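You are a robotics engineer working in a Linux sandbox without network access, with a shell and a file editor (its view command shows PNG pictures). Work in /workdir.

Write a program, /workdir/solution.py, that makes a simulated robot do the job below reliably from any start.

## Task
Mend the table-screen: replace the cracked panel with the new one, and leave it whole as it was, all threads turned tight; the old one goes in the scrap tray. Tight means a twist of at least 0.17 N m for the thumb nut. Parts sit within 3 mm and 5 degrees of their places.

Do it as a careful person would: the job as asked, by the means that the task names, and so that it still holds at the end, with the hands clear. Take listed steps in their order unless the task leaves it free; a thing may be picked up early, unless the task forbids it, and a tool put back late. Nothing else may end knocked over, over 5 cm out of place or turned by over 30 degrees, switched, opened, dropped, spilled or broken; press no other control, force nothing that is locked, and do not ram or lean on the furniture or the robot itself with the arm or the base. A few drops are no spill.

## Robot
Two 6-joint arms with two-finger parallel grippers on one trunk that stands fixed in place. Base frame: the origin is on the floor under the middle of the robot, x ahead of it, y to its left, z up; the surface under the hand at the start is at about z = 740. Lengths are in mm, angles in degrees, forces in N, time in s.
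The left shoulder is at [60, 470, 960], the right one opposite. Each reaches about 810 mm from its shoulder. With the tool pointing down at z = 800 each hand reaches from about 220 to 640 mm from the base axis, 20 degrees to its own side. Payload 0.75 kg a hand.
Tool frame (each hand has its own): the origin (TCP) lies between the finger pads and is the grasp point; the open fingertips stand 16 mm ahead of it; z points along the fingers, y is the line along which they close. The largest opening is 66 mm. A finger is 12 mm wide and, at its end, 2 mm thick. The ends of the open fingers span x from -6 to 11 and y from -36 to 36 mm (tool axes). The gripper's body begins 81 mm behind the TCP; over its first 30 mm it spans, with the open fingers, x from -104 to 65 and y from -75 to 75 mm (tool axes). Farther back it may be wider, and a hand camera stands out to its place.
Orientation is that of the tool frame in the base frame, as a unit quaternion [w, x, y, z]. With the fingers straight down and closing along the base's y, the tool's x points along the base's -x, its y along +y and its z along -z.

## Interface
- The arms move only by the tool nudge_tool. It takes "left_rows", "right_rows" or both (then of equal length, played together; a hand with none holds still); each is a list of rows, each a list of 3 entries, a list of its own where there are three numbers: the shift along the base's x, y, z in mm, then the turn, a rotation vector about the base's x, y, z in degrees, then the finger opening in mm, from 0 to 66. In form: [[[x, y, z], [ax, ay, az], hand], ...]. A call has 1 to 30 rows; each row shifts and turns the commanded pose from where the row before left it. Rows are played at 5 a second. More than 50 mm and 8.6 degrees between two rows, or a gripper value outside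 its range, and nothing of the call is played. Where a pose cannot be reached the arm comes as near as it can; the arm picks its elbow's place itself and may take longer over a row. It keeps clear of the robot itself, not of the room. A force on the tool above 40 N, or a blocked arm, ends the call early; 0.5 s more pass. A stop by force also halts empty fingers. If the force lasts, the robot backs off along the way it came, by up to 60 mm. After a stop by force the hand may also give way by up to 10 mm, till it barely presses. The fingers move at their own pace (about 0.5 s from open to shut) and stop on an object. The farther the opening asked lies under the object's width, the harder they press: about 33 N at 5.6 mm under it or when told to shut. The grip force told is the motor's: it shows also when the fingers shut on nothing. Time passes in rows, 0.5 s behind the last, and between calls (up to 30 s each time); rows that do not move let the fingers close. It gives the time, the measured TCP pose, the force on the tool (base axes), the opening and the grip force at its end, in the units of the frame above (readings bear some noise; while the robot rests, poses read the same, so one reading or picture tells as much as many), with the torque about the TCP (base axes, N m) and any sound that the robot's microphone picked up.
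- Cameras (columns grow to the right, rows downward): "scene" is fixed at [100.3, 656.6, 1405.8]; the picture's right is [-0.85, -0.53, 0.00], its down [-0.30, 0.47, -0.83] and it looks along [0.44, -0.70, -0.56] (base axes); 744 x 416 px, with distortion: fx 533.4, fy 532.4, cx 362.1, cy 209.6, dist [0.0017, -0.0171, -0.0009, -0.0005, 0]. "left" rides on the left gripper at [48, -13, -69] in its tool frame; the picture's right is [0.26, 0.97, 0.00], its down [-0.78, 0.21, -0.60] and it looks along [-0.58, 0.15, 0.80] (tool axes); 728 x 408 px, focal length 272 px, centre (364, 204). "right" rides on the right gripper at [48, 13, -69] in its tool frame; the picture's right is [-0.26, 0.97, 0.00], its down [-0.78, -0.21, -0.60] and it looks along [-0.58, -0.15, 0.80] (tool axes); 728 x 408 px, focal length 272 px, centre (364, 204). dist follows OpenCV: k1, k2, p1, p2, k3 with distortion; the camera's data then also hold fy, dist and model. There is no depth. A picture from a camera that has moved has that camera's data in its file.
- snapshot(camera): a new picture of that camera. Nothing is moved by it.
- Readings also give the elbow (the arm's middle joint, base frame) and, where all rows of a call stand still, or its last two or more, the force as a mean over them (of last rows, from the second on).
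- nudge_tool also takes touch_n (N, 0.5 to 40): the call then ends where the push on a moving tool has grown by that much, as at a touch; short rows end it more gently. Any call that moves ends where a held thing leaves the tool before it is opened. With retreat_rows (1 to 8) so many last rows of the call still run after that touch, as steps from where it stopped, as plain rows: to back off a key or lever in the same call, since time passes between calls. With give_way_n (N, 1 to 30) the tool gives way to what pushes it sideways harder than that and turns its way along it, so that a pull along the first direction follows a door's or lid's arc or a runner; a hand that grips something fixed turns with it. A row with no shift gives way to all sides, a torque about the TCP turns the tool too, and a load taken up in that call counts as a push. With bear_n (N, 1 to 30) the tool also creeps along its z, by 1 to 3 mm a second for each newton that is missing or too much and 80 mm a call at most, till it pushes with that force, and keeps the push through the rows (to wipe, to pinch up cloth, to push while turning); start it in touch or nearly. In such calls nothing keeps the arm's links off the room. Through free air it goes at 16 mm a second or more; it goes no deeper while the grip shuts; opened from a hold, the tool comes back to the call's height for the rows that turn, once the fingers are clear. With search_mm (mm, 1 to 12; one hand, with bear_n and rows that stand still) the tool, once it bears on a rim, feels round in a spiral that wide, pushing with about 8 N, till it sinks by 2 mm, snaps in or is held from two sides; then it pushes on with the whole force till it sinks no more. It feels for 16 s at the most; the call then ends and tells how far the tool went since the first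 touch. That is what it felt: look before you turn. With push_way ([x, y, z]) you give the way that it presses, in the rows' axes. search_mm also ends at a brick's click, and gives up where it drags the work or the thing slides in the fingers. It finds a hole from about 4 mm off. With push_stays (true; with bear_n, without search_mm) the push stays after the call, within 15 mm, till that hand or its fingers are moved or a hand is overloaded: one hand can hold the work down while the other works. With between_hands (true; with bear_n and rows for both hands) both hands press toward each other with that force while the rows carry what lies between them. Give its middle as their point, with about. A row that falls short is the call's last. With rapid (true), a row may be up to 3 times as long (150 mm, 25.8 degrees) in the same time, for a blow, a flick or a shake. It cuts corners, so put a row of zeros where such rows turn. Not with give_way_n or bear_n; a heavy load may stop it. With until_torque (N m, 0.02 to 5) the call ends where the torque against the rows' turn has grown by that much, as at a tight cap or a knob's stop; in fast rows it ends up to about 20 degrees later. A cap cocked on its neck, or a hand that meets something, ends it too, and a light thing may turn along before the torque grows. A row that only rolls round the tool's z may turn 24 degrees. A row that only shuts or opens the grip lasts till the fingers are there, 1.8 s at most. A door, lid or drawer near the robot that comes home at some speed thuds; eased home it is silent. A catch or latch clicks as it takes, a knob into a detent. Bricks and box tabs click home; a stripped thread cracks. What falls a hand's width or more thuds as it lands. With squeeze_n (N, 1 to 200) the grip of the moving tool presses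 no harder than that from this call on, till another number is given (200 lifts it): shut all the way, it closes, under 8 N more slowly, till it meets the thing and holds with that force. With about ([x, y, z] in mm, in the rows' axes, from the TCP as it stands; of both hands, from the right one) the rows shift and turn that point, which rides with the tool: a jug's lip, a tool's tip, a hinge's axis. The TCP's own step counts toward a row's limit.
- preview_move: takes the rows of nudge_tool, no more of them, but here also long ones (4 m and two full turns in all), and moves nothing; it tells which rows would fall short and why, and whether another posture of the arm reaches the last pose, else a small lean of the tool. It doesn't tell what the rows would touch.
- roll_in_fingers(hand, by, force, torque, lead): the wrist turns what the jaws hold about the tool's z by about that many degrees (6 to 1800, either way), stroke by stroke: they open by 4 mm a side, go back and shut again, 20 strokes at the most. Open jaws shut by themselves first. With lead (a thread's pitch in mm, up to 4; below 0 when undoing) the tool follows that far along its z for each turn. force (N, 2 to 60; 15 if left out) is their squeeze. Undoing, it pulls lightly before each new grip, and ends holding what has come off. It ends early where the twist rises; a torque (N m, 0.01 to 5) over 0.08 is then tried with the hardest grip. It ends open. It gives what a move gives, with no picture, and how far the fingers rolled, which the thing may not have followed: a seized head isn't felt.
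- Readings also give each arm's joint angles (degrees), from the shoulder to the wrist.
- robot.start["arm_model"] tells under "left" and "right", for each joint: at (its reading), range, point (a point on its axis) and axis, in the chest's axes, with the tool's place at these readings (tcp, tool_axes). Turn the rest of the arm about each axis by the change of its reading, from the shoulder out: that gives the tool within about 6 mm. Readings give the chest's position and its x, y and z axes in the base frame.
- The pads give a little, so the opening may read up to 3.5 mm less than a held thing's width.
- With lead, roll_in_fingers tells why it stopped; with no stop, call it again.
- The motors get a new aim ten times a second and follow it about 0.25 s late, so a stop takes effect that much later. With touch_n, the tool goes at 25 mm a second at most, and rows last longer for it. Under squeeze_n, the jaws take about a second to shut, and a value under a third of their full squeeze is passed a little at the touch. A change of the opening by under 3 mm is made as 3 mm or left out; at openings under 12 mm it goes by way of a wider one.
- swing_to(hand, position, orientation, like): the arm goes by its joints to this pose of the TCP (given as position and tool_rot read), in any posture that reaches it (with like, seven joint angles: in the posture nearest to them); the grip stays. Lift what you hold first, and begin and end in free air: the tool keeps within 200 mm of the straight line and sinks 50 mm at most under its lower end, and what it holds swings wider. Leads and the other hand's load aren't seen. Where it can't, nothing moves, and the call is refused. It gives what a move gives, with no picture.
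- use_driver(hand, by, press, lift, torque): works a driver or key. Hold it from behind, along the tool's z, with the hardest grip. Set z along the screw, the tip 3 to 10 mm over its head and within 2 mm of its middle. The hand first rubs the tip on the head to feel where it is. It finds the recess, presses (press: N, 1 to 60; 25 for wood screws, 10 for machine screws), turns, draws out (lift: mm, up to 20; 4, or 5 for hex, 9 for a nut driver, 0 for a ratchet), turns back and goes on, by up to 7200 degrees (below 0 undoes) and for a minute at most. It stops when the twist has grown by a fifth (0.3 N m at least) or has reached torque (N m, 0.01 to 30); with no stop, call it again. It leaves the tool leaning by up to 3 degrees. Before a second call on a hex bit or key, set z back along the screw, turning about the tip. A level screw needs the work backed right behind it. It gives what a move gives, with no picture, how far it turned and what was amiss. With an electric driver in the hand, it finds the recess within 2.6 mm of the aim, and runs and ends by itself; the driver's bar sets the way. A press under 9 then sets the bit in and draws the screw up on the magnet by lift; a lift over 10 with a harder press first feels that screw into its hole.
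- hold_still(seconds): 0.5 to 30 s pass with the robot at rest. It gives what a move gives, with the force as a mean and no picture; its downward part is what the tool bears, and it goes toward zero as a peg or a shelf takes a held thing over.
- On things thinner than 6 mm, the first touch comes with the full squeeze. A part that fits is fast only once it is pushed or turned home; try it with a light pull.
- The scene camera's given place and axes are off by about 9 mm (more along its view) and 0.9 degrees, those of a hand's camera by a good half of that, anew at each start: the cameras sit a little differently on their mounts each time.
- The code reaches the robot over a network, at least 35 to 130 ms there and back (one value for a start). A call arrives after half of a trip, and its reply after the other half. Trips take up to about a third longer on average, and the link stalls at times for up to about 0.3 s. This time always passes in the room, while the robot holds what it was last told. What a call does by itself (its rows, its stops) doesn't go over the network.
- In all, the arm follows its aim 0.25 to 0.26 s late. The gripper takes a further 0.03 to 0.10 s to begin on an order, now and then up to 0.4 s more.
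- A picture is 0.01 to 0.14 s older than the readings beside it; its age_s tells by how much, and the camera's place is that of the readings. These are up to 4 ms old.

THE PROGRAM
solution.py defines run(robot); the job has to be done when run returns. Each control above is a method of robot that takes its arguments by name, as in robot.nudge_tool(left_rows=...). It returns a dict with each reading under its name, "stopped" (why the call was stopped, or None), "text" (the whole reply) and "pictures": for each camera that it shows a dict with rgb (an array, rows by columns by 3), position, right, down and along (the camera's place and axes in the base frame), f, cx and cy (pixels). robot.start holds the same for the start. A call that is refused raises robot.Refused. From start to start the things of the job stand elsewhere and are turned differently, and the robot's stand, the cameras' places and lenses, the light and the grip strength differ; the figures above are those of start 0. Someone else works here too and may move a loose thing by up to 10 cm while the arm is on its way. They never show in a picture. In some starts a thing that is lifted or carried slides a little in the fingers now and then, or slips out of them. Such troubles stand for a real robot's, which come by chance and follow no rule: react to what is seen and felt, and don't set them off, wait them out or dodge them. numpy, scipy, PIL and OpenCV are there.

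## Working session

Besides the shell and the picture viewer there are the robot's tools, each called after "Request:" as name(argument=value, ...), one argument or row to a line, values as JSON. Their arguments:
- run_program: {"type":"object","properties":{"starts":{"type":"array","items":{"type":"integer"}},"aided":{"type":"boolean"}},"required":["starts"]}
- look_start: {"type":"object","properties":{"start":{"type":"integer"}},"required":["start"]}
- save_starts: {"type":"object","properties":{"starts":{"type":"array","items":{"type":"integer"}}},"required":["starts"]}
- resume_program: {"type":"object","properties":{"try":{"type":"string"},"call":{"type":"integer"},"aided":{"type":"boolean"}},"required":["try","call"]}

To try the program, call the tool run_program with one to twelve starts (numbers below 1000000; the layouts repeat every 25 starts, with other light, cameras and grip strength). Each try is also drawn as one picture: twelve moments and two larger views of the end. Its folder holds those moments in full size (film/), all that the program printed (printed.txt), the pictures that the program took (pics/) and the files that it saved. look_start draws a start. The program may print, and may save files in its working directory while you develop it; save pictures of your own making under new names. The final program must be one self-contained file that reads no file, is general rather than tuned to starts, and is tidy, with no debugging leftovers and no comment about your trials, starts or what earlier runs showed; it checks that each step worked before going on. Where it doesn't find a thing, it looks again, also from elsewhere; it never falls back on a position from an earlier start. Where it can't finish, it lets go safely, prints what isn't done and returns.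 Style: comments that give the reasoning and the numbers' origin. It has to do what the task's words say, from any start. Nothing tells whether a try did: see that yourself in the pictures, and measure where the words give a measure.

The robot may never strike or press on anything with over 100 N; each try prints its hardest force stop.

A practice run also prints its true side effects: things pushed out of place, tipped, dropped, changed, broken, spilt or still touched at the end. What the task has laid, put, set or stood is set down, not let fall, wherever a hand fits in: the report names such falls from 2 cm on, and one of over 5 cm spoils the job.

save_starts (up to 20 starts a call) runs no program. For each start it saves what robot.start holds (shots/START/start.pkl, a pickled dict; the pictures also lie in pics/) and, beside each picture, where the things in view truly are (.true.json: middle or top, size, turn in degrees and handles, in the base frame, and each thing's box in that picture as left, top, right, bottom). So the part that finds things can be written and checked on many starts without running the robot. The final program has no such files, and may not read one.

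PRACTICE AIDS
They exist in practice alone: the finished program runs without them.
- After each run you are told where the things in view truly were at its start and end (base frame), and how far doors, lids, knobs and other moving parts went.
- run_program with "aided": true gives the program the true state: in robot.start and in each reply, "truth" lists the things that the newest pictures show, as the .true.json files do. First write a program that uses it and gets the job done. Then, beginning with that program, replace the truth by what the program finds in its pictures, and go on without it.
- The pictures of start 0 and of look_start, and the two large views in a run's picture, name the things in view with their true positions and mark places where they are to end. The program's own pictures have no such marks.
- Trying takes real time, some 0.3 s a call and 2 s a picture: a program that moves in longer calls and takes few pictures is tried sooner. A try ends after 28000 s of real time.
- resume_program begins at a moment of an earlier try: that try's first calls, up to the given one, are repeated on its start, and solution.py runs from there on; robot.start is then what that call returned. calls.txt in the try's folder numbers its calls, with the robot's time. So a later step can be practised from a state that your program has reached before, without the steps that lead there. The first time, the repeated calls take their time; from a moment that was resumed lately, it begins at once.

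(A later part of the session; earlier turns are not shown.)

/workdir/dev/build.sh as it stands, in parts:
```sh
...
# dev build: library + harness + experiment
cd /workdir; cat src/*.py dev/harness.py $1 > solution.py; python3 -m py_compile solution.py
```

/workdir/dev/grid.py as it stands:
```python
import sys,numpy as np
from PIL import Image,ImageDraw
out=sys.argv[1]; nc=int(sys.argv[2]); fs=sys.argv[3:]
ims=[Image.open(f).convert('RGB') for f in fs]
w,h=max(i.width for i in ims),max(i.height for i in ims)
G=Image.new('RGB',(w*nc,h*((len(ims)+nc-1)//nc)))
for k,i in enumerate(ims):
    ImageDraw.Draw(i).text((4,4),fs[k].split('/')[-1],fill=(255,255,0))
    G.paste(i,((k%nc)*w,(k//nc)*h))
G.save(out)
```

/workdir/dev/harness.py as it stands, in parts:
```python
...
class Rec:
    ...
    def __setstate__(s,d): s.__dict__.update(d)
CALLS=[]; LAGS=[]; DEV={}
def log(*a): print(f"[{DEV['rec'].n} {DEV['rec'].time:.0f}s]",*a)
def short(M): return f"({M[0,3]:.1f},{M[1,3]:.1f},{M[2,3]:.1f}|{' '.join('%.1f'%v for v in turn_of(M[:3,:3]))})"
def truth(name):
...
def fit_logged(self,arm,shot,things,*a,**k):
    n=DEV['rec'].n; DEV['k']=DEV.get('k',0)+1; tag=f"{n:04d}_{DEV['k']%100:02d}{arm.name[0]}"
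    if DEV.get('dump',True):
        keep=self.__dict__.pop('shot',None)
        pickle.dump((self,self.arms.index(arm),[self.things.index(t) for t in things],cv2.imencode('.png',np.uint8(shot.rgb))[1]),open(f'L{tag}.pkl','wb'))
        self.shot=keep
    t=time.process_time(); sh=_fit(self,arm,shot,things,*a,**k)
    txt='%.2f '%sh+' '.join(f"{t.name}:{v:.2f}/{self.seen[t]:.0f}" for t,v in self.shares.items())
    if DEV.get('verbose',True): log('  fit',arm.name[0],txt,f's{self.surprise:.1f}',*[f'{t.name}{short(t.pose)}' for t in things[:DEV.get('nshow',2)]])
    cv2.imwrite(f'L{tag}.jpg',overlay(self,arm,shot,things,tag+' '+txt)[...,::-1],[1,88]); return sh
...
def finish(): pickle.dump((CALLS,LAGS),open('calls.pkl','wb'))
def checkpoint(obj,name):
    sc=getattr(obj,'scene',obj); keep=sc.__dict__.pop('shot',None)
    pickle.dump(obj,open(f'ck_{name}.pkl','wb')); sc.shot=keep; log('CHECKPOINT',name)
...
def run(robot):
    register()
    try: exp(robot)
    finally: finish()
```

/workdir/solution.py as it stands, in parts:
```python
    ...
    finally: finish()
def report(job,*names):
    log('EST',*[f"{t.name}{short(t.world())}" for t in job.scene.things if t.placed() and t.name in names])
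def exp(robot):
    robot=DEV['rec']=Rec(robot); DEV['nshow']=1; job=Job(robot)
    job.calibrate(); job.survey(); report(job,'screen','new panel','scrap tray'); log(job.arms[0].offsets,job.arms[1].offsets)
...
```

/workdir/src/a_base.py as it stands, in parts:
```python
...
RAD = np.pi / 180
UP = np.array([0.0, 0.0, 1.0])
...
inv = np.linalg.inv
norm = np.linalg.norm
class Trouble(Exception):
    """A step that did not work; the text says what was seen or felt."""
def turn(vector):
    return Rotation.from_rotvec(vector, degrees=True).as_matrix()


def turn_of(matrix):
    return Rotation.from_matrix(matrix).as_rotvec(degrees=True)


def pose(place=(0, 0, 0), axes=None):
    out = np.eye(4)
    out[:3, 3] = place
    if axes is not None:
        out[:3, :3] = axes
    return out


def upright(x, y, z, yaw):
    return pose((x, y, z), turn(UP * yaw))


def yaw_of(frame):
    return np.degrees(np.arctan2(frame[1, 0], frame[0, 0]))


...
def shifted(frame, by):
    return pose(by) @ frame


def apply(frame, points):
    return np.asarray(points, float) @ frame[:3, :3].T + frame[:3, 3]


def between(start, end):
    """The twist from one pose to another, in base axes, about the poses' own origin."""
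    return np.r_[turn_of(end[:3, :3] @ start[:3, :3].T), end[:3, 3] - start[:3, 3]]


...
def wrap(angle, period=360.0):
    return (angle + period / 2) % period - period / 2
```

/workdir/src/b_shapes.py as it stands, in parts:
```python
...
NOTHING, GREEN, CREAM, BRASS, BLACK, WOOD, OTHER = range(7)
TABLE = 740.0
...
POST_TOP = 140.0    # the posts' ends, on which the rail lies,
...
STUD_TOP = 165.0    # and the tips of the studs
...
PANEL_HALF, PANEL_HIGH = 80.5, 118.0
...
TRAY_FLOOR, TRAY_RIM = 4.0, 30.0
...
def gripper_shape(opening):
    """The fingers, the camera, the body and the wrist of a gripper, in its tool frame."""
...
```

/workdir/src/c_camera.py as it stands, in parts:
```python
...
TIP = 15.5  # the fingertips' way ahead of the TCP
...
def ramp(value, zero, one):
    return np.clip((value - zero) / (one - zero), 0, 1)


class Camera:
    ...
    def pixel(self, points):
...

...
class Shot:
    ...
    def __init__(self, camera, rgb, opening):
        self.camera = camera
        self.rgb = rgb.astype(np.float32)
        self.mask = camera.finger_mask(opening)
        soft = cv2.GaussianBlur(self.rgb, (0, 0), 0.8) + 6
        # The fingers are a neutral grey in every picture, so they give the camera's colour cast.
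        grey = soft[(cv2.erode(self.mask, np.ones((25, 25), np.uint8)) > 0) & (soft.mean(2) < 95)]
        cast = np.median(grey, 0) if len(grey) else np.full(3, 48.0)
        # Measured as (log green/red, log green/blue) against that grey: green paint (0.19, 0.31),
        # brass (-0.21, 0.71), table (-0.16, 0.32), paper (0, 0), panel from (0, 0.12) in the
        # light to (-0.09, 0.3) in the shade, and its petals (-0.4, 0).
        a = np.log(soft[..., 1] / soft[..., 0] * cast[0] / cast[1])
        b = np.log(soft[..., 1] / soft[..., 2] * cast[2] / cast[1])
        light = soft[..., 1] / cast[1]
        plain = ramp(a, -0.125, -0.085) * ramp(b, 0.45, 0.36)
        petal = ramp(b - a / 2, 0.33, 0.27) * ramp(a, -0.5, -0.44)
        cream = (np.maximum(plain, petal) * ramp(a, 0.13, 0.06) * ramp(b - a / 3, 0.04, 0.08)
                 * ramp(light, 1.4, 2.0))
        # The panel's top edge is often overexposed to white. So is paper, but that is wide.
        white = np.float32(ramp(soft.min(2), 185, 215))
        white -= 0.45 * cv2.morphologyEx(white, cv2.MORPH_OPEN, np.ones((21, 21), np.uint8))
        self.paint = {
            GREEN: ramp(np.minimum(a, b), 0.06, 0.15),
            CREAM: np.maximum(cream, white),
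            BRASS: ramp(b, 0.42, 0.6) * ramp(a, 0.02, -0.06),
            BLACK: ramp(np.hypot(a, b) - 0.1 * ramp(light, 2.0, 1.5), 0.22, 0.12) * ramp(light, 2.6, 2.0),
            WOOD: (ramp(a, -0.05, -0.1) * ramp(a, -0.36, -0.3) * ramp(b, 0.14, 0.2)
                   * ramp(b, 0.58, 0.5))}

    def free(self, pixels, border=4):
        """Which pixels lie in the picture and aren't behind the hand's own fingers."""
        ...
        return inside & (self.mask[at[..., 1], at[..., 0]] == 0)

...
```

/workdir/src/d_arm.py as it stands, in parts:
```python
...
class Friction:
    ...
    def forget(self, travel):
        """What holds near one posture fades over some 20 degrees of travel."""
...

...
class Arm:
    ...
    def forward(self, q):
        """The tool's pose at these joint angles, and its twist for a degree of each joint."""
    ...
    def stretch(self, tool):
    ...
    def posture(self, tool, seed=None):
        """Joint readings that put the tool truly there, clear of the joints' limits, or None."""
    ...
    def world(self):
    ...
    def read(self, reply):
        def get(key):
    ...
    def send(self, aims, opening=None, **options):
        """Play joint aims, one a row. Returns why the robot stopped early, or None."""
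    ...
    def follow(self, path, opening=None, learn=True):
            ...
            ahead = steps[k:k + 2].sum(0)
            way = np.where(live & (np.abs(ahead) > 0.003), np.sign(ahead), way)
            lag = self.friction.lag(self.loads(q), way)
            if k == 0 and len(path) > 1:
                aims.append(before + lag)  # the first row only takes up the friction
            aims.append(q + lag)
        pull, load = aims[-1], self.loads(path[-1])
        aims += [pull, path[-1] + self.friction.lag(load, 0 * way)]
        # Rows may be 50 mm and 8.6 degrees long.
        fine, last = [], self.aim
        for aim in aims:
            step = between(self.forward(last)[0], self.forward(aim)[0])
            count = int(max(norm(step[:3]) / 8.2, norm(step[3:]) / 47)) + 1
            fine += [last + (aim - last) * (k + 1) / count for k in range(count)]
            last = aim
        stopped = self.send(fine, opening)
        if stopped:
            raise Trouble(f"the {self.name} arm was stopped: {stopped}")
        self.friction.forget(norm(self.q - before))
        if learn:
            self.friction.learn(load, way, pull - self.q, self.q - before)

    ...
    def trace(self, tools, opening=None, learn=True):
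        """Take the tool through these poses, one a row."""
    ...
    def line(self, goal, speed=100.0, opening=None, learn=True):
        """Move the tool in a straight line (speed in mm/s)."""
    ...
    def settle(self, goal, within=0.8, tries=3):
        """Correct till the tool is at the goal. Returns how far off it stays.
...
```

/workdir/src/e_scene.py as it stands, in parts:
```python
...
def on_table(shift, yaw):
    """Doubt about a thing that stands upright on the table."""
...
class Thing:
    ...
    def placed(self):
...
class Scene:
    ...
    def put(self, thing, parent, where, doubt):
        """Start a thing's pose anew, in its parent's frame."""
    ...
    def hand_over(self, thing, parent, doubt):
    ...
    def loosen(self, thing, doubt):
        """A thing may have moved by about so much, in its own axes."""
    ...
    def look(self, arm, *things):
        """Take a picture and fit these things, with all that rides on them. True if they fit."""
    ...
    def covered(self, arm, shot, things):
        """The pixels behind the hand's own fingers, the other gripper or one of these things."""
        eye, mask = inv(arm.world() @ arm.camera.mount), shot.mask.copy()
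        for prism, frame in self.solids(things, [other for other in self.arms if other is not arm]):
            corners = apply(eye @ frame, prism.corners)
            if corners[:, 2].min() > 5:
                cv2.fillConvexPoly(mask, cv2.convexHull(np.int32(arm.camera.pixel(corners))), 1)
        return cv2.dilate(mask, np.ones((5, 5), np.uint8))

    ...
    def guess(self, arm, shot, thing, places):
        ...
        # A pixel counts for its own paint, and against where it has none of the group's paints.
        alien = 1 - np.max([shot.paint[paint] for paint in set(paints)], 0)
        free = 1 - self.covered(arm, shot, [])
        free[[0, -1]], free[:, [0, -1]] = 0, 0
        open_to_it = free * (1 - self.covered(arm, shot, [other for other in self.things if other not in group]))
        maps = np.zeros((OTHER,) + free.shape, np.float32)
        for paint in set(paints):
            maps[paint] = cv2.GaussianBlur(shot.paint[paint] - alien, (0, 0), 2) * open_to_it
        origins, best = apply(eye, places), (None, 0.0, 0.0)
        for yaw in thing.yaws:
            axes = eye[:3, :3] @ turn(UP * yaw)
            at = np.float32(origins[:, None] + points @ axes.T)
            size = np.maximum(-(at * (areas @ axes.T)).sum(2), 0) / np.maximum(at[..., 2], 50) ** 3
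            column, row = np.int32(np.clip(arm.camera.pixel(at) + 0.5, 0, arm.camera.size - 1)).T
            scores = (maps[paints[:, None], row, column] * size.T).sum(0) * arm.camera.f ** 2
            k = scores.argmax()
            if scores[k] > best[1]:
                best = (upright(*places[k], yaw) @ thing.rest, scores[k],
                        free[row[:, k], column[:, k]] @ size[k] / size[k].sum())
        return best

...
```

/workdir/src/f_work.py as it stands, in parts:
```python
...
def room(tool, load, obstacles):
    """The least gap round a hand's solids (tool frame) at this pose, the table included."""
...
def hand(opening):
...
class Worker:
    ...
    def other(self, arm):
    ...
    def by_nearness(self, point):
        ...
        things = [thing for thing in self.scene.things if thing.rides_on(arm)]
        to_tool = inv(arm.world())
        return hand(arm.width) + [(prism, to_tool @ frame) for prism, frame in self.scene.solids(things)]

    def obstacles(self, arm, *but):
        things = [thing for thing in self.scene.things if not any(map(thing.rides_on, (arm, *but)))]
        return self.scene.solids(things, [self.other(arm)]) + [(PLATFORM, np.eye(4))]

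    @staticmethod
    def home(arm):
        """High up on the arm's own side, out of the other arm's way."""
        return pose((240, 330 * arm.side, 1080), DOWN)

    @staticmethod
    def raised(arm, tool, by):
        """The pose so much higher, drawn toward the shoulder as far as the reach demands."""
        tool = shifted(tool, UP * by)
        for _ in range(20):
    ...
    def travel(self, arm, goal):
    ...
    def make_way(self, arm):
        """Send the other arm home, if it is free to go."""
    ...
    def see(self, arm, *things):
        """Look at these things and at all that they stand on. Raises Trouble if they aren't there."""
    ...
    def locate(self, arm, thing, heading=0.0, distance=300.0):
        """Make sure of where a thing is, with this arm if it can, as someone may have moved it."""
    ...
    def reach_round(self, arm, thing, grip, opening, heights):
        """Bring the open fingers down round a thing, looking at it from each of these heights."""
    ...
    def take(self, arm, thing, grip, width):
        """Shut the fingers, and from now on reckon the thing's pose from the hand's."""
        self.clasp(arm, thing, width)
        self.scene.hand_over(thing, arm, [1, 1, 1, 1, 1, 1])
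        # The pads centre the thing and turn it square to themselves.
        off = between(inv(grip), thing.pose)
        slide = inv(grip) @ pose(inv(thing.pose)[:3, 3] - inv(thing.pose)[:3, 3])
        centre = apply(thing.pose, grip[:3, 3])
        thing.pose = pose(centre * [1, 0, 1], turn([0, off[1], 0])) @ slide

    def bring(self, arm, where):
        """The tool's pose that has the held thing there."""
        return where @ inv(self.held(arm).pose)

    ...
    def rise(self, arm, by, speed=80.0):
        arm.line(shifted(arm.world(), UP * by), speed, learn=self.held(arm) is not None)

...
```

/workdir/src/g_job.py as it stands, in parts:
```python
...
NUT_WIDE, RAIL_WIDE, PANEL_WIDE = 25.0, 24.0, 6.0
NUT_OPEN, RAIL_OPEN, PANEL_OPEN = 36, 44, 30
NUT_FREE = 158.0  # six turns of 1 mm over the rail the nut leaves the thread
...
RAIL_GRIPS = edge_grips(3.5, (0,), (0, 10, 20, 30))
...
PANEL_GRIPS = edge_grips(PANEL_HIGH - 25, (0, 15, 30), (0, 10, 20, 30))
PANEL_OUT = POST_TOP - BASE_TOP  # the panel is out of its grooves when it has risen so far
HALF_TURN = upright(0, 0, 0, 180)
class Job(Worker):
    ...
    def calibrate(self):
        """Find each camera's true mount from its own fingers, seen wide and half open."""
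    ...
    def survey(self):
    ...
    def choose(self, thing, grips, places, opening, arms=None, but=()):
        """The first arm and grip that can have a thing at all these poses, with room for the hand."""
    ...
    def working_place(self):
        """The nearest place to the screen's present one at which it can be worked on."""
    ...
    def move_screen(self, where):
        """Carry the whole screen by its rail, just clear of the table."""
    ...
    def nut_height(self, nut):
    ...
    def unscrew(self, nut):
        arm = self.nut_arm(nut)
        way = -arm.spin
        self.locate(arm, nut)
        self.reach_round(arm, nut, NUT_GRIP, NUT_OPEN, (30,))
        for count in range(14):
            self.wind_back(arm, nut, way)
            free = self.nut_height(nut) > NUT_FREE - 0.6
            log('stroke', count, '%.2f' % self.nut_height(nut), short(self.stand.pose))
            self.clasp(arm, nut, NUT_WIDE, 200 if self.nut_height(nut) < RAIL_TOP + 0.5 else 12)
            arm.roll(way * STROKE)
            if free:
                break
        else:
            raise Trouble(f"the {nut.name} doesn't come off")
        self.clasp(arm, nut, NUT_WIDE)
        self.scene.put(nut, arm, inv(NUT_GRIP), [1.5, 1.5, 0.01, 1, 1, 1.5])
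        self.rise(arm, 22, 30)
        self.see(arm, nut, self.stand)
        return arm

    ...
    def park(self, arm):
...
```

```bash
cd /workdir; python3 - <<'E'
p='src/c_camera.py'; s=open(p).read()
s=s.replace("BRASS: ramp(b, 0.42, 0.6) * ramp(a, 0.02, -0.06),","BRASS: ramp(a + b, 0.2, 0.32) * ramp(a, 0.08, 0.01),")
open(p,'w').write(s)

p='src/e_scene.py'; s=open(p).read()
s=s.replace('''            corners = apply(eye @ frame, prism.corners)
            if corners[:, 2].min() > 5:
                cv2.fillConvexPoly(mask, cv2.convexHull(np.int32(arm.camera.pixel(corners))), 1)
''','''            points = apply(eye @ frame, np.r_[prism.corners, prism.points])
            points = points[points[:, 2] > 15]
            if len(points) > 2:
                cv2.fillConvexPoly(mask, cv2.convexHull(np.int32(arm.camera.pixel(points))), 1)
''')
s=s.replace('''        origins, best = apply(eye, places), (None, 0.0, 0.0)
''','''        if points[:, 2].max() < 35:
            # Round a low thing its paint has to end, or else any wide dark patch would do as the tray.
            angles = np.arange(40) * 9 * RAD
            ring = np.c_[np.cos(angles), np.sin(angles), 0 * angles]
            ring *= (np.abs(points).max(0) * 1.2 + 8) / np.abs(ring).max(1, keepdims=True)
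            points, paints = np.r_[points, ring], np.r_[paints, [NOTHING] * len(ring)]
            areas = np.r_[areas, np.tile(UP * np.maximum(areas[:, 2], 0).sum() / len(ring), (len(ring), 1))]
            maps[NOTHING] = cv2.GaussianBlur(alien - 1, (0, 0), 2) * free
        origins, best = apply(eye, places), (None, 0.0, 0.0)
''')
s=s.replace('''                best = (upright(*places[k], yaw) @ thing.rest, scores[k],
                        free[row[:, k], column[:, k]] @ size[k] / size[k].sum())
''','''                best = (upright(*places[k], yaw) @ thing.rest, scores[k],
                        np.average(free[row[:, k], column[:, k]], weights=size[k] * (paints != NOTHING)))
''')
open(p,'w').write(s)

p='src/d_arm.py'; s=open(p).read()
a=s.index("        # Rows may be 50 mm and 8.6"); b=s.index("        self.friction.forget(norm")
s=s[:a]+'''        fine = [self.aim]
        for aim in aims:
            fine += self.split(fine[-1], aim)
        stopped = self.send(fine[1:], opening)
        if stopped or np.abs(self.q - path[-1]).max() > 6:
            self.known = False
            raise Trouble(f"the {self.name} arm was stopped: {stopped or 'it fell short'}")
'''+s[b:]
s=s.replace('''    @staticmethod
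    def paced''','''    def split(self, start, aim):
        """Aims that lead on to this one by steps within a row's 50 mm and 8.6 degrees."""
        step = between(self.forward(start)[0], self.forward(aim)[0])
        if norm(step[:3]) < 8.5 and norm(step[3:]) < 49:
            return [aim]
        middle = (start + aim) / 2
        return self.split(start, middle) + self.split(middle, aim)

    @staticmethod
    def paced''')
open(p,'w').write(s)

p='dev/harness.py'; s=open(p).read()
s=s.replace('''def log(*a): print(f"[{DEV['rec'].n} {DEV['rec'].time:.0f}s]",*a)''','''def log(*a):
    with open('log.txt','a') as f: print(f"[{DEV['rec'].n} {DEV['rec'].time:.0f}s]",*a,file=f)''')
s=s.replace('''    try: exp(robot)
    finally: finish()''','''    try: exp(robot)
    except Exception as e:
        import traceback; log(traceback.format_exc()); print('CRASH',repr(e)[:150])
    finally: finish()''')
s=s.replace('''f"{t.name}:{v:.2f}/{self.seen[t]:.0f}" for t,v in self.shares.items())''','''f"{AB.get(t.name,t.name)}:{v:.2f}/{self.seen[t]:.0f}" for t,v in self.shares.items() if self.seen[t]>0)''')
s=s.replace("CALLS=[];","AB={'left thumb nut':'nutL','right thumb nut':'nutR','cracked panel':'old','new panel':'new','scrap tray':'tray'}\nCALLS=[];")
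s=s.replace("f'{t.name}{short(t.pose)}' for t in things[:DEV.get('nshow',2)]","f'{AB.get(t.name,t.name)}{short(t.pose)}' for t in things if not isinstance(t.parent,Thing)")
s+='''
def report(job,*names):
    log('EST',*[f"{t.name}{short(t.world())}" for t in job.scene.things if t.placed() and t.name in names])
'''
open(p,'w').write(s)

p='src/f_work.py'; s=open(p).read()
a=s.index("        # The pads centre the thing"); b=s.index("    def bring(")
s=s[:a]+'''        # The pads centre the thing between them and turn it square to themselves.
        twist = turn_of(thing.pose[:3, :3] @ grip[:3, :3]) * [0, 1, 0]
        thing.pose = pose(apply(thing.pose, grip[:3, 3]) * [1, 0, 1], turn(twist)) @ inv(grip)

'''+s[b:]
s=s.replace("arm.line(shifted(arm.world(), UP * by), speed, learn=self.held(arm) is not None)","arm.line(shifted(arm.world(), UP * by), speed, learn=self.held(arm) is None)")
open(p,'w').write(s)

p='src/g_job.py'; s=open(p).read()
s=s.replace("free = self.nut_height(nut) > NUT_FREE - 0.6","free = self.nut_height(nut) > NUT_FREE - 1 and count >= 6")
s=s.rstrip()+'''

    # -- rail and panels --

    def lift_rail(self):
        rail = self.rail
        where = rail.world()
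        arm, grip = self.choose(rail, RAIL_GRIPS, [where, shifted(where, UP * 55)], RAIL_OPEN)
        self.locate(arm, rail)
        self.reach_round(arm, rail, grip, RAIL_OPEN, (50,))
        self.take(arm, rail, grip, RAIL_WIDE)
        self.rise(arm, 45, 30)
        self.see(arm, rail, self.stand)
        return arm

    def pull_old(self):
        old = self.old
        where = old.world()
        arms = self.by_nearness(self.tray.world()[:3, 3])[:1]
        arm, grip = self.choose(old, PANEL_GRIPS, [where, shifted(where, UP * (PANEL_OUT + 12))], PANEL_OPEN, arms)
        self.locate(arm, self.tray)
        self.locate(arm, old)
        self.reach_round(arm, old, grip, PANEL_OPEN, (50,))
        self.take(arm, old, grip, PANEL_WIDE)
        self.rise(arm, PANEL_OUT + 12, 40)
        return arm

    def laying(self, arm, slope):
        """The tool's poses for laying the held panel in the tray with the fingers at this slope.

        The panel's far edge is set on the tray's floor. Then the fingers open, its near edge
        lies on the lower one, and that takes it down on an arc and slips out 10 mm over the floor.
        """
        tray, held = self.tray.world(), self.held(arm).pose
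        near = upright(0, 0, 0, 90 * np.sign(tray[:3, 1] @ (arm.shoulder - tray[:3, 3])))
        foot = tray @ near @ pose((-71, 0, TRAY_FLOOR + 3), turn([0, 90 - slope, 0]))
        outward = (tray @ near)[:3, 0]
        # Of the panel's two faces, either may come to lie on top.
        ways = []
        for flip in (np.eye(4), HALF_TURN):
            tool = foot @ flip @ inv(held)
            depth = PANEL_HIGH - apply(inv(held), (3.5, 0, TIP))[2]
            last = np.degrees(np.arcsin((depth * np.sin(slope * RAD) + 9) / PANEL_HIGH))
            angles = np.linspace(slope, last, 9) * RAD
            edge = PANEL_HIGH * (np.outer(np.cos(angles), outward) + np.outer(np.sin(angles), UP))
            arc = edge[2:] - edge[0] - foot[:3, 0] * (PANEL_OPEN + 4 - PANEL_WIDE) / 2
            out = PANEL_HIGH * (1 - np.cos(last * RAD)) + depth * np.cos(slope * RAD) + 3
            shifts = [*arc, *(arc[-1] + outward * out * part for part in (0.25, 0.5, 0.75, 1))]
            shifts += [shifts[-1] + (UP + 0.3 * outward) * way for way in (8, 25, 50)]
            ways.append([tool] + [shifted(tool, shift) for shift in shifts])
        return ways

    def scrap_old(self, arm):
        tray, old = self.tray, self.old
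        walls = [(prism, tray.world()) for prism in tray.shape[1:]]
        body = [solid for solid in hand(PANEL_OPEN + 4) if solid[0].middle[2] < -30]
        obstacles = self.obstacles(arm, tray) + walls
        plans = [(slope, k, way) for slope in range(35, 71, 5) for k, way in enumerate(self.laying(arm, slope))]
        for slope, k, way in plans:
            if (all(room(tool, body, obstacles) > 8 for tool in way)
                    and all(arm.posture(tool) is not None for tool in way + [shifted(way[0], UP * 50)])):
                break
        else:
            raise Trouble("the hand has no room over the scrap tray")
        log('laying', slope, k, [round(room(tool, hand(34), obstacles)) for tool in way])
        self.travel(arm, shifted(way[0], UP * 50))
        self.scene.loosen(tray, on_table(2, 1))
        log('tray seen', self.scene.look(arm, tray))
        way = self.laying(arm, slope)[k]
        arm.line(way[0], 40, learn=False)
        arm.grip(PANEL_OPEN + 4)
        self.scene.put(old, tray, inv(tray.world()) @ self.lying(way[0] @ old.pose), [0.3, 8, 8, 8, 0.5, 0.5][::1])
        arm.trace(way[1:], learn=False)

    @staticmethod
    def lying(leaning):
        """The pose of a leaning panel when it has sunk flat about its lower edge."""
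        flat = leaning[:3, 2] * [1, 1, 0]
        flat /= norm(flat)
        face = UP * np.sign(leaning[2, 0])
        return pose((*leaning[:2, 3], TABLE + TRAY_FLOOR + 3), np.c_[face, np.cross(flat, face), flat])

    def fetch_new(self):
        new = self.new
        arm = self.by_nearness(new.world()[:3, 3])[0]
        self.locate(arm, new, wrap(yaw_of(new.world()) + 90 + 35 * arm.side, 180))
        seat = self.stand.world() @ self.seats[new]
        for flip in (np.eye(4), HALF_TURN):
            pass
        where = new.world()
        options = []
        for flip in (np.eye(4), HALF_TURN):
            try:
                arm, grip = self.choose(new, PANEL_GRIPS, [where, shifted(where, UP * 60), seat @ flip,
                                                           shifted(seat, UP * (PANEL_OUT + 14)) @ flip], PANEL_OPEN, [arm])
            except Trouble:
                continue
            options.append((abs(arm.posture(where @ grip)[5] - arm.posture(seat @ flip @ grip)[5]), grip))
        grip = min(options, key=lambda option: option[0])[1]
        self.reach_round(arm, new, grip, PANEL_OPEN, (60,))
        self.scene.hand_over(self.holder, None, on_table(3, 2))
        self.take(arm, new, grip, PANEL_WIDE)
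        self.rise(arm, 50, 30)
        return arm

    def seat_for(self, arm, thing):
        """The thing's seat, turned whichever way round the hand reaches better."""
        seats = [self.seats[thing] @ flip for flip in (np.eye(4), HALF_TURN)]
        return min(seats, key=lambda seat: arm.stretch(self.bring(arm, self.stand.world() @ seat)))

    def watch(self, arm, thing, seat, heading):
        """Have the other hand's camera look on while this one sets a thing in."""
        helper = self.other(arm)
        down = self.bring(arm, self.stand.world() @ seat)
        keep_out = [(prism, down) for prism in gripper_shape(RAIL_OPEN)]
        target = apply(self.stand.world(), (0, 0, POST_TOP + 10))
        if not self.face(helper, target, yaw_of(self.stand.world()) + heading * arm.side, 30, 250, keep_out):
            raise Trouble(f"the {helper.name} arm finds no place to look from")
        self.see(helper, thing, self.stand)

    def miss(self, thing, seat):
        """How far a held thing is from its seat, in the screen's axes."""
        return between(seat, inv(self.stand.world()) @ thing.world())

    def set_in(self, arm, entry):
        """Lower the held rail or panel into its seat, which it first meets at this height over it."""
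        thing, stand, helper = self.held(arm), self.stand, self.other(arm)
        seat = self.seat_for(arm, thing)

        def over(height):
            return self.bring(arm, stand.world() @ shifted(seat, UP * height))

        self.make_way(arm)
        self.travel(arm, over(entry + 14))
        self.scene.loosen(thing, [2, 2, 1, 1, 1, 1])
        self.scene.loosen(stand, on_table(2, 1))
        for heading in (15, 65):
            self.watch(arm, thing, seat, heading)
            log('miss', self.miss(thing, seat))
        for attempt in range(6):
            arm.settle(over(entry + 4), 0.6, 4)
            self.see(helper, thing, stand)
            log('hover', self.miss(thing, seat))
            arm.settle(over(entry + 4), 0.6, 4)
            log('settled', self.miss(thing, seat))
            arm.line(over(entry - 6), 12, learn=False)
            log('lowered', self.miss(thing, seat))
            self.scene.loosen(thing, [1, 1, 0.5, 0.3, 0.5, 0.5])
            self.scene.loosen(stand, on_table(0.7, 0.5))
            self.see(helper, thing, stand)
            log('seen', self.miss(thing, seat))
            if self.miss(thing, seat)[5] < entry - 3:
                break
        else:
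            raise Trouble(f"the {thing.name} doesn't go in")
        arm.line(over(-2), 30, learn=False)
        self.scene.loosen(thing, [1, 1, 0.5, 0.3, 0.5, 0.5])
        self.scene.loosen(stand, on_table(2, 1))
        self.see(helper, thing, stand)
        log('down', self.miss(thing, seat))
        arm.grip(RAIL_OPEN)
        self.scene.put(thing, stand, seat, [0.3, 0.3, 0.3, 0.4, 0.6, 1])
        self.rise(arm, 50)
        self.see(helper, stand)
        log('free', self.miss(thing, seat))

    def fetch_rail(self):
        rail = self.rail
        arm = self.by_nearness(rail.world()[:3, 3])[0]
        self.locate(arm, rail, distance=250)
        where, seat = rail.world(), self.stand.world() @ self.seats[rail]
        options = []
        for flip in (np.eye(4), HALF_TURN):
            try:
                arm, grip = self.choose(rail, RAIL_GRIPS, [where, shifted(where, UP * 60), seat @ flip,
                                                           shifted(seat, UP * 45) @ flip], RAIL_OPEN, [arm])
            except Trouble:
                continue
            options.append((abs(arm.posture(where @ grip)[5] - arm.posture(seat @ flip @ grip)[5]), grip))
        grip = min(options, key=lambda option: option[0])[1]
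        self.reach_round(arm, rail, grip, RAIL_OPEN, (60,))
        self.take(arm, rail, grip, RAIL_WIDE)
        self.rise(arm, 40)
        return arm


'''
open(p,'w').write(s)
E
cat > dev/e6.py <<'E'
def exp(robot):
    robot=DEV['rec']=Rec(robot); job=Job(robot)
    job.calibrate(); job.survey(); report(job,'screen','new panel','scrap tray'); log(job.arms[0].offsets,job.arms[1].offsets)
    cv2.imwrite('bare.png',cv2.resize(np.uint8(255*job.scene.bare),None,fx=4,fy=4,interpolation=0))
    checkpoint(job,'survey')
    where=job.working_place(); log('work at',short(where))
    if norm(between(where,job.stand.world()))>3: job.move_screen(where)
    checkpoint(job,'moved')
    for nut in job.nuts:
        arm=job.unscrew(nut); checkpoint(job,'off'+nut.name[0]); job.park(arm); report(job,nut.name); checkpoint(job,'parked'+nut.name[0])
    job.park(job.lift_rail()); checkpoint(job,'railoff')
    arm=job.pull_old(); checkpoint(job,'pulled'); job.scrap_old(arm); checkpoint(job,'scrapped')
    arm=job.fetch_new(); checkpoint(job,'fetched'); job.set_in(arm,PANEL_OUT); checkpoint(job,'newin')
    arm=job.fetch_rail(); checkpoint(job,'railup'); job.set_in(arm,STUD_TOP-POST_TOP); checkpoint(job,'railon')
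E
dev/build.sh dev/e6.py
```

```text
(no output)
```

Request:
run_program(
  starts=[0,1,3,10],
  aided=true,
)

```text
start 0: the program ran to its end; ended at 340 s after 158 calls; force stops 0; side effects: screen nut1 is still touched; picture: runs/019_start0/film.png
truly, at the start (base frame, mm): new panel middle [382.0, 222.0, 807.0], turned -23.0 degrees; crest rail middle [440.0, 45.0, 894.0], turned -90.0 degrees; thumb nut middle [440.0, 133.0, 899.0], turned -90.0 degrees; thumb nut middle [440.0, -43.0, 899.0], turned -90.0 degrees; cracked panel middle [440.0, 45.0, 819.0], turned -90.0 degrees; scrap tray top [397.0, -201.0, 744.0], turned -91.0 degrees; scrap tray middle [397.0, -201.0, 755.0], turned -91.0 degrees; table screen stand middle [440.0, 45.0, 822.0], turned -90.0 degrees; slotted holder middle [382.0, 222.0, 755.0], turned -23.0 degrees; table screen leaflet middle [614.0, 115.0, 873.0], turned -90.0 degrees
truly, at the end (base frame, mm): new panel middle [382.0, 222.0, 807.0], turned -23.0 degrees; crest rail middle [435.0, 39.0, 894.0], turned -89.0 degrees; thumb nut middle [422.0, 362.0, 747.0], turned 130.0 degrees; thumb nut middle [436.0, -49.0, 928.0], turned 96.0 degrees; cracked panel middle [435.0, 39.0, 819.0], turned -89.0 degrees; scrap tray top [397.0, -201.0, 744.0], turned -91.0 degrees; table screen stand middle [435.0, 39.0, 822.0], turned -89.0 degrees; scrap tray middle [397.0, -201.0, 755.0], turned -91.0 degrees; table screen leaflet middle [614.0, 115.0, 873.0], turned -90.0 degrees; slotted holder middle [382.0, 222.0, 755.0], turned -23.0 degrees; red t-shirt middle [383.0, 550.0, 770.0], its own corners (two of the hem, then the upper outer ends) [[306.0, 571.0, 742.0], [372.0, 521.0, 745.0],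 [371.0, 464.0, 741.0], [328.0, 639.0, 741.0]], the middle of its top edge [482.0, 525.0, 749.0], 18% lying open
CRASH Trouble('there is no bare place for the right thumb nut')

start 1: the program ran to its end; ended at 373 s after 169 calls; force stops 0; side effects: screen nut1 on the floor; screen stand was pushed out of place; picture: runs/019_start1/film.png
truly, at the start (base frame, mm): new panel middle [454.0, 308.0, 807.0], turned 10.0 degrees; crest rail middle [490.0, 95.0, 894.0], turned -90.0 degrees; thumb nut middle [490.0, 183.0, 899.0], turned -90.0 degrees; thumb nut middle [490.0, 7.0, 899.0], turned -90.0 degrees; cracked panel middle [490.0, 95.0, 819.0], turned -90.0 degrees; scrap tray top [421.0, -149.0, 744.0], turned -90.0 degrees; table screen stand middle [490.0, 95.0, 822.0], turned -90.0 degrees; slotted holder middle [454.0, 308.0, 755.0], turned 10.0 degrees; scrap tray middle [421.0, -149.0, 755.0], turned -90.0 degrees; table screen leaflet middle [693.0, 169.0, 873.0], turned -98.0 degrees
truly, at the end (base frame, mm): new panel middle [454.0, 308.0, 807.0], turned 10.0 degrees; crest rail middle [413.0, 54.0, 894.0], turned -89.0 degrees; thumb nut middle [392.0, 419.0, 747.0], turned 43.0 degrees; thumb nut middle [497.0, -480.0, 7.0], turned -136.0 degrees; cracked panel middle [413.0, 54.0, 819.0], turned -89.0 degrees; scrap tray middle [421.0, -149.0, 755.0], turned -90.0 degrees; slotted holder middle [454.0, 308.0, 755.0], turned 10.0 degrees
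CRASH Trouble("the right thumb nut isn't seen where it should be")

start 3: the program ran to its end; ended at 242 s after 113 calls; force stops 0; side effects: none; picture: runs/019_start3/film.png
truly, at the start (base frame, mm): new panel middle [341.0, 151.0, 807.0], turned 12.0 degrees; crest rail middle [440.0, -55.0, 894.0], turned -90.0 degrees; thumb nut middle [440.0, 33.0, 899.0], turned -90.0 degrees; thumb nut middle [440.0, -143.0, 899.0], turned -90.0 degrees; cracked panel middle [440.0, -55.0, 819.0], turned -90.0 degrees; scrap tray top [369.0, -302.0, 744.0], turned -91.0 degrees; slotted holder middle [341.0, 151.0, 755.0], turned 12.0 degrees; table screen stand middle [440.0, -55.0, 822.0], turned -90.0 degrees; scrap tray middle [369.0, -302.0, 755.0], turned -91.0 degrees; table screen leaflet middle [614.0, 15.0, 873.0], turned -90.0 degrees
truly, at the end (base frame, mm): new panel middle [341.0, 151.0, 807.0], turned 12.0 degrees; crest rail middle [431.0, -42.0, 894.0], turned -89.0 degrees; thumb nut middle [311.0, 28.0, 747.0], turned 154.0 degrees; thumb nut middle [433.0, -130.0, 899.0], turned -89.0 degrees; cracked panel middle [431.0, -42.0, 819.0], turned -89.0 degrees; scrap tray top [369.0, -302.0, 744.0], turned -91.0 degrees; slotted holder middle [341.0, 151.0, 755.0], turned 12.0 degrees; table screen stand middle [431.0, -42.0, 822.0], turned -89.0 degrees; table screen leaflet middle [614.0, 15.0, 873.0], turned -90.0 degrees; scrap tray middle [369.0, -302.0, 755.0], turned -91.0 degrees; red t-shirt middle [383.0, 450.0, 770.0], its own corners (two of the hem, then the upper outer ends) [[306.0, 471.0, 742.0], [372.0, 421.0, 745.0], [371.0, 364.0, 741.0], [328.0, 539.0, 741.0]], the middle of its top edge [482.0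, 425.0, 749.0], 18% lying open
CRASH Trouble("the left thumb nut isn't seen where it should be")

start 10: the program ran to its end; ended at 340 s after 160 calls; force stops 0; side effects: none; picture: runs/019_start10/film.png
truly, at the start (base frame, mm): new panel middle [409.0, 220.0, 807.0], turned -13.0 degrees; crest rail middle [440.0, -5.0, 894.0], turned -90.0 degrees; thumb nut middle [440.0, 83.0, 899.0], turned -90.0 degrees; thumb nut middle [440.0, -93.0, 899.0], turned -90.0 degrees; cracked panel middle [440.0, -5.0, 819.0], turned -90.0 degrees; scrap tray top [386.0, -234.0, 744.0], turned -96.0 degrees; scrap tray middle [386.0, -234.0, 755.0], turned -96.0 degrees; slotted holder middle [409.0, 220.0, 755.0], turned -13.0 degrees; table screen stand middle [440.0, -5.0, 822.0], turned -90.0 degrees; table screen leaflet middle [610.0, 94.0, 873.0], turned -87.0 degrees; red t-shirt middle [383.0, 500.0, 770.0], its own corners (two of the hem, then the upper outer ends) [[306.0, 521.0, 742.0], [372.0, 471.0, 745.0], [371.0, 414.0, 741.0], [328.0, 589.0, 741.0]], the middle of its top edge [482.0, 475.0, 749.0], 18% lying open
truly, at the end (base frame, mm): new panel middle [409.0, 220.0, 807.0], turned -13.0 degrees; crest rail middle [442.0, -4.0, 894.0], turned -89.0 degrees; thumb nut middle [329.0, 81.0, 747.0], turned 42.0 degrees; thumb nut middle [357.0, -126.0, 752.0], turned 175.0 degrees; cracked panel middle [442.0, -4.0, 819.0], turned -89.0 degrees; scrap tray top [385.0, -235.0, 744.0], turned -95.0 degrees; table screen stand middle [442.0, -4.0, 822.0], turned -89.0 degrees; scrap tray middle [385.0, -235.0, 755.0], turned -95.0 degrees; table screen leaflet middle [610.0, 94.0, 873.0], turned -87.0 degrees; red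 t-shirt middle [383.0, 500.0, 770.0], its own corners (two of the hem, then the upper outer ends) [[306.0, 521.0, 742.0], [372.0, 471.0, 745.0], [371.0, 414.0, 741.0], [328.0, 589.0, 741.0]], the middle of its top edge [482.0, 475.0, 749.0], 18% lying open; slotted holder middle [409.0, 220.0, 755.0], turned -13.0 degrees
CRASH Trouble('the right arm was stopped: stopped in row 6 (right hand): the held thing left the tool; the commanded pose is now the measured one')
```

```bash
cd /workdir; for n in 0 1 3 10; do echo == $n; grep -v "^ \|stroke\|^Trace\|^$" runs/019_start$n/log.txt | (head -16; echo ...; tail -5) | cut -c1-170; done; grep stroke runs/019_start*/log.txt | awk '{printf "%s ",$5} END{print ""}'; python3 dev/grid.py dev/g.png 2 $(ls runs/019_start3/L*.jpg | tail -1) runs/019_start0/bare.png runs/019_start1/bare.png runs/019_start10/bare.png
```

```text
== 0
[16 24s]   fit r 0.91 screen:0.98/53 rail:0.80/50 nutL:1.00/7 nutR:0.90/15 old:1.00/22 s1.4 screen(435.3,28.0,740.0|0.0 0.0 -4.4)
[18 33s]   fit r 0.92 screen:1.00/57 rail:0.81/46 nutL:0.81/12 nutR:0.98/24 old:0.97/22 s1.8 screen(439.2,40.5,740.0|-0.0 -0.0 -0.5)
[20 40s]   fit r 0.94 screen:0.98/37 rail:0.92/52 nutL:0.89/13 nutR:0.87/18 old:1.00/21 s0.6 screen(439.3,40.7,740.0|-0.0 -0.0 -0.5)
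[23 50s]   fit l 0.88 screen:0.99/56 rail:0.77/50 nutL:0.97/26 nutR:0.49/12 old:0.97/24 s2.0 screen(436.9,42.8,740.0|-0.0 -0.0 -0.3)
[25 59s]   fit l 0.85 screen:0.90/43 rail:0.73/52 nutL:0.83/16 nutR:1.00/8 old:1.00/22 s1.0 screen(436.3,43.5,740.0|0.0 -0.0 -0.4)
[28 70s]   fit r 0.99 tray:0.99/27 s1.4 tray(394.2,-202.3,739.9|-0.0 0.0 178.9)
[31 77s]   fit l 0.91 new:0.91/55 s0.6 new(382.4,220.4,748.0|0.0 -0.0 66.8)
[31 77s] EST screen(437.4,43.6,740.1|-0.0 -0.0 -0.3) new panel(382.4,220.4,748.0|0.0 -0.0 66.8) scrap tray(394.5,-202.5,739.9|-0.0 0.0 178.8)
[31 77s] [ 1.8   0.51 -0.57 -3.74 -0.01 -0.87] [ 0.54 -0.04  0.29 -1.68  0.25 -5.09]
[31 77s] CHECKPOINT survey
[31 77s] work at (427.4,38.6,740.1|-0.0 -0.0 -0.3)
[34 85s]   fit l 0.98 screen:0.89/4 rail:1.00/14 nutL:0.97/29 s0.8 screen(436.6,43.5,740.0|-0.0 -0.0 -0.3)
[43 100s]   fit l 0.95 screen:0.73/6 rail:1.00/13 nutL:0.97/30 s0.6 screen(429.9,41.9,740.0|-0.0 0.0 -0.0)
[43 100s] CHECKPOINT moved
[45 106s]   fit l 0.95 screen:0.99/60 rail:0.86/42 nutL:1.00/15 old:0.97/25 s0.9 screen(429.7,41.8,740.0|-0.0 -0.0 -0.1)
[48 111s]   fit l 0.96 screen:0.99/34 rail:0.96/50 nutL:0.89/32 old:1.00/37 s1.2 screen(430.5,41.6,740.0|-0.0 0.0 -0.1)
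...
== 1
[16 27s]   fit r 0.96 screen:0.96/59 rail:0.95/47 nutL:0.97/8 nutR:0.95/14 old:0.94/22 s0.8 screen(491.8,90.0,740.0|-0.0 0.0 -1.0)
[18 34s]   fit r 0.92 screen:0.99/60 rail:0.78/48 nutL:0.92/12 nutR:0.94/25 old:0.97/23 s1.3 screen(491.0,92.5,740.0|-0.0 0.0 0.2)
[21 46s]   fit l 0.86 screen:0.98/58 rail:0.73/50 nutL:0.91/26 nutR:0.54/12 old:0.97/23 s1.2 screen(488.0,95.3,740.0|-0.0 0.0 0.5)
[23 54s]   fit l 0.90 screen:0.96/43 rail:0.84/54 nutL:0.88/16 nutR:0.81/10 old:0.97/22 s1.1 screen(487.6,96.2,740.0|0.0 0.0 0.4)
[28 67s]   fit r 0.75 tray:0.75/35 s1.5 tray(425.0,-147.2,740.0|0.0 0.0 0.2)
[33 78s]   fit l 0.61 new:0.61/36 s1.1 new(452.8,309.7,748.0|-0.0 0.0 100.1)
[33 78s] EST screen(488.7,96.5,740.0|0.0 -0.0 0.2) new panel(452.8,309.7,748.0|-0.0 0.0 100.1) scrap tray(425.2,-147.5,740.0|0.0 0.0 0.1)
[33 78s] [ 0.18  0.32 -0.36 -0.66  0.92  1.94] [ 0.7   0.18  0.23 -1.36 -0.99 -0.7 ]
[33 78s] CHECKPOINT survey
[33 78s] work at (408.7,56.5,740.0|0.0 -0.0 0.2)
[36 85s]   fit l 0.91 screen:0.60/5 rail:0.89/18 nutL:1.00/18 s0.7 screen(488.5,96.2,740.0|0.0 0.0 0.1)
[44 101s]   fit l 0.95 screen:0.61/4 rail:0.95/22 nutL:1.00/21 s0.6 screen(410.0,58.2,740.0|0.0 -0.0 -0.1)
[44 101s] CHECKPOINT moved
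[46 107s]   fit l 0.99 screen:1.00/62 rail:1.00/57 nutL:0.98/17 old:0.97/25 s0.5 screen(409.5,58.5,740.0|0.0 -0.0 0.0)
[49 112s]   fit l 0.95 screen:0.99/34 rail:0.93/55 nutL:0.88/32 old:1.00/37 s1.0 screen(410.0,58.5,740.0|0.0 0.0 0.1)
[54 120s]   fit l 0.82 screen:0.82/43 rail:0.93/41 nutL:0.53/38 old:1.00/37 s1.1 screen(410.0,58.6,740.0|-0.0 0.0 0.0)
...
== 3
[14 14s]   fit r 0.91 screen:0.97/61 rail:0.87/51 nutL:0.78/13 nutR:0.88/15 old:0.97/22 s1.8 screen(445.7,-70.7,740.0|-0.0 0.0 -3.1)
[16 24s]   fit r 0.88 screen:0.91/55 rail:0.80/51 nutL:0.92/5 nutR:0.82/16 old:0.97/23 s0.7 screen(448.4,-66.7,740.0|-0.0 0.0 -2.1)
[18 32s]   fit r 0.94 screen:0.99/57 rail:0.86/47 nutL:0.82/12 nutR:1.00/25 old:0.97/23 s1.5 screen(449.6,-61.7,740.0|0.0 0.0 -0.3)
[20 39s]   fit r 0.83 screen:0.86/44 rail:0.75/56 nutL:0.53/5 nutR:0.83/16 old:1.00/22 s0.9 screen(449.8,-61.3,740.0|0.0 0.0 -0.3)
[23 49s]   fit l 0.89 screen:0.99/55 rail:0.75/51 nutL:0.97/28 nutR:0.66/13 old:0.97/24 s2.2 screen(440.1,-51.7,740.0|-0.0 0.0 1.1)
[25 57s]   fit l 0.88 screen:1.00/37 rail:0.79/56 nutL:0.82/19 nutR:0.86/13 old:1.00/21 s1.3 screen(439.3,-50.6,740.0|-0.0 -0.0 1.1)
[30 70s]   fit r 0.78 tray:0.78/38 s1.3 tray(377.9,-297.8,740.0|-0.0 0.0 0.3)
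[33 77s]   fit l 0.64 new:0.64/37 s1.2 new(340.9,156.7,748.0|-0.0 0.0 103.3)
[33 77s] EST screen(440.5,-50.2,740.0|-0.0 -0.0 1.0) new panel(340.9,156.7,748.0|-0.0 0.0 103.3) scrap tray(378.0,-297.9,740.0|-0.0 0.0 0.2)
[33 77s] [ 1.1   0.31 -0.42 -3.81  1.05 -2.33] [ 2.02  0.28  0.06 -3.34 -2.76 -1.24]
[33 77s] CHECKPOINT survey
[33 77s] work at (430.5,-40.2,740.0|-0.0 -0.0 1.0)
[37 86s]   fit r 0.96 screen:0.84/7 rail:1.00/21 nutR:0.97/25 s1.9 screen(439.6,-50.5,739.9|0.0 0.0 0.8)
[45 100s]   fit r 0.91 screen:0.66/10 rail:0.95/43 nutR:0.94/27 s0.7 screen(429.4,-41.4,740.0|0.0 -0.0 1.0)
[45 100s] CHECKPOINT moved
[48 109s]   fit l 0.93 screen:0.97/60 rail:0.87/64 nutL:0.93/20 nutR:0.90/15 old:0.97/25 s0.9 screen(428.5,-41.0,739.9|0.0 -0.1 1.1)
...
== 10
[14 15s]   fit l 0.87 screen:0.89/49 rail:0.89/50 nutL:0.77/7 nutR:0.64/13 old:1.00/21 s1.5 screen(435.5,-4.7,740.0|0.0 -0.0 0.8)
[16 27s]   fit l 0.86 screen:0.97/58 rail:0.73/47 nutL:0.95/24 nutR:0.44/12 old:0.97/22 s1.1 screen(436.8,-7.4,740.0|0.0 -0.0 -0.3)
[18 34s]   fit l 0.90 screen:0.94/42 rail:0.87/55 nutL:0.87/16 nutR:0.86/15 old:1.00/21 s0.6 screen(437.3,-7.7,740.0|0.0 -0.0 -0.3)
[21 46s]   fit r 0.92 screen:0.98/60 rail:0.87/47 nutL:0.85/12 nutR:0.85/24 old:0.97/23 s1.2 screen(440.2,-5.0,740.0|0.0 -0.0 0.1)
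[23 53s]   fit r 0.87 screen:0.89/42 rail:0.82/56 nutL:0.82/14 nutR:0.84/17 old:1.00/22 s1.1 screen(440.4,-4.8,740.0|0.0 -0.0 0.1)
[26 64s]   fit l 0.01 tray:0.01/27 s0.1 tray(206.0,190.0,740.0|0.0 0.0 0.0)
[28 67s]   fit l 0.31 tray:0.31/25 s2.7 tray(206.0,330.0,740.0|0.0 0.0 171.0)
[32 77s]   fit l 0.01 tray:0.01/25 s1.0 tray(204.0,200.0,740.0|0.0 0.0 45.0)
[34 83s]   fit l 0.01 tray:0.01/33 s0.6 tray(214.0,204.0,740.0|0.0 0.0 144.0)
[36 89s]   fit l 0.01 tray:0.01/34 s0.7 tray(204.0,174.0,740.0|0.0 0.0 126.0)
[40 100s]   fit l 0.71 tray:0.71/31 s2.9 tray(395.1,-240.9,739.9|0.0 0.0 -5.0)
[44 109s]   fit l 0.62 new:0.62/37 s0.8 new(409.7,219.7,748.0|0.0 -0.0 77.5)
[44 109s] EST screen(440.1,-4.9,740.2|-0.0 -0.0 0.3) new panel(409.7,219.7,748.0|0.0 -0.0 77.5) scrap tray(395.5,-241.2,739.9|0.0 0.0 -5.0)
[44 109s] [-1.05 -0.56  0.51  3.12 -0.25 -0.87] [-0.91 -0.36  0.19  2.29  0.18 -0.09]
[44 109s] CHECKPOINT survey
[44 109s] work at (440.1,-4.9,740.2|-0.0 -0.0 0.3)
...
152.17 153.16 154.06 155.14 156.15 157.24 158.24 152.73 153.60 154.57 155.69 156.49 157.58 158.64 151.64 152.53 153.53 154.36 155.20 156.16 157.03 152.49 153.37 154.33 155.07 156.08 157.06 157.99 152.54 153.36 154.38 155.22 156.29 157.20 158.19 152.73 153.56 154.58 155.53 156.63 157.60 158.44 152.29 153.32 154.36 155.43 156.49 157.40 158.24 
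```

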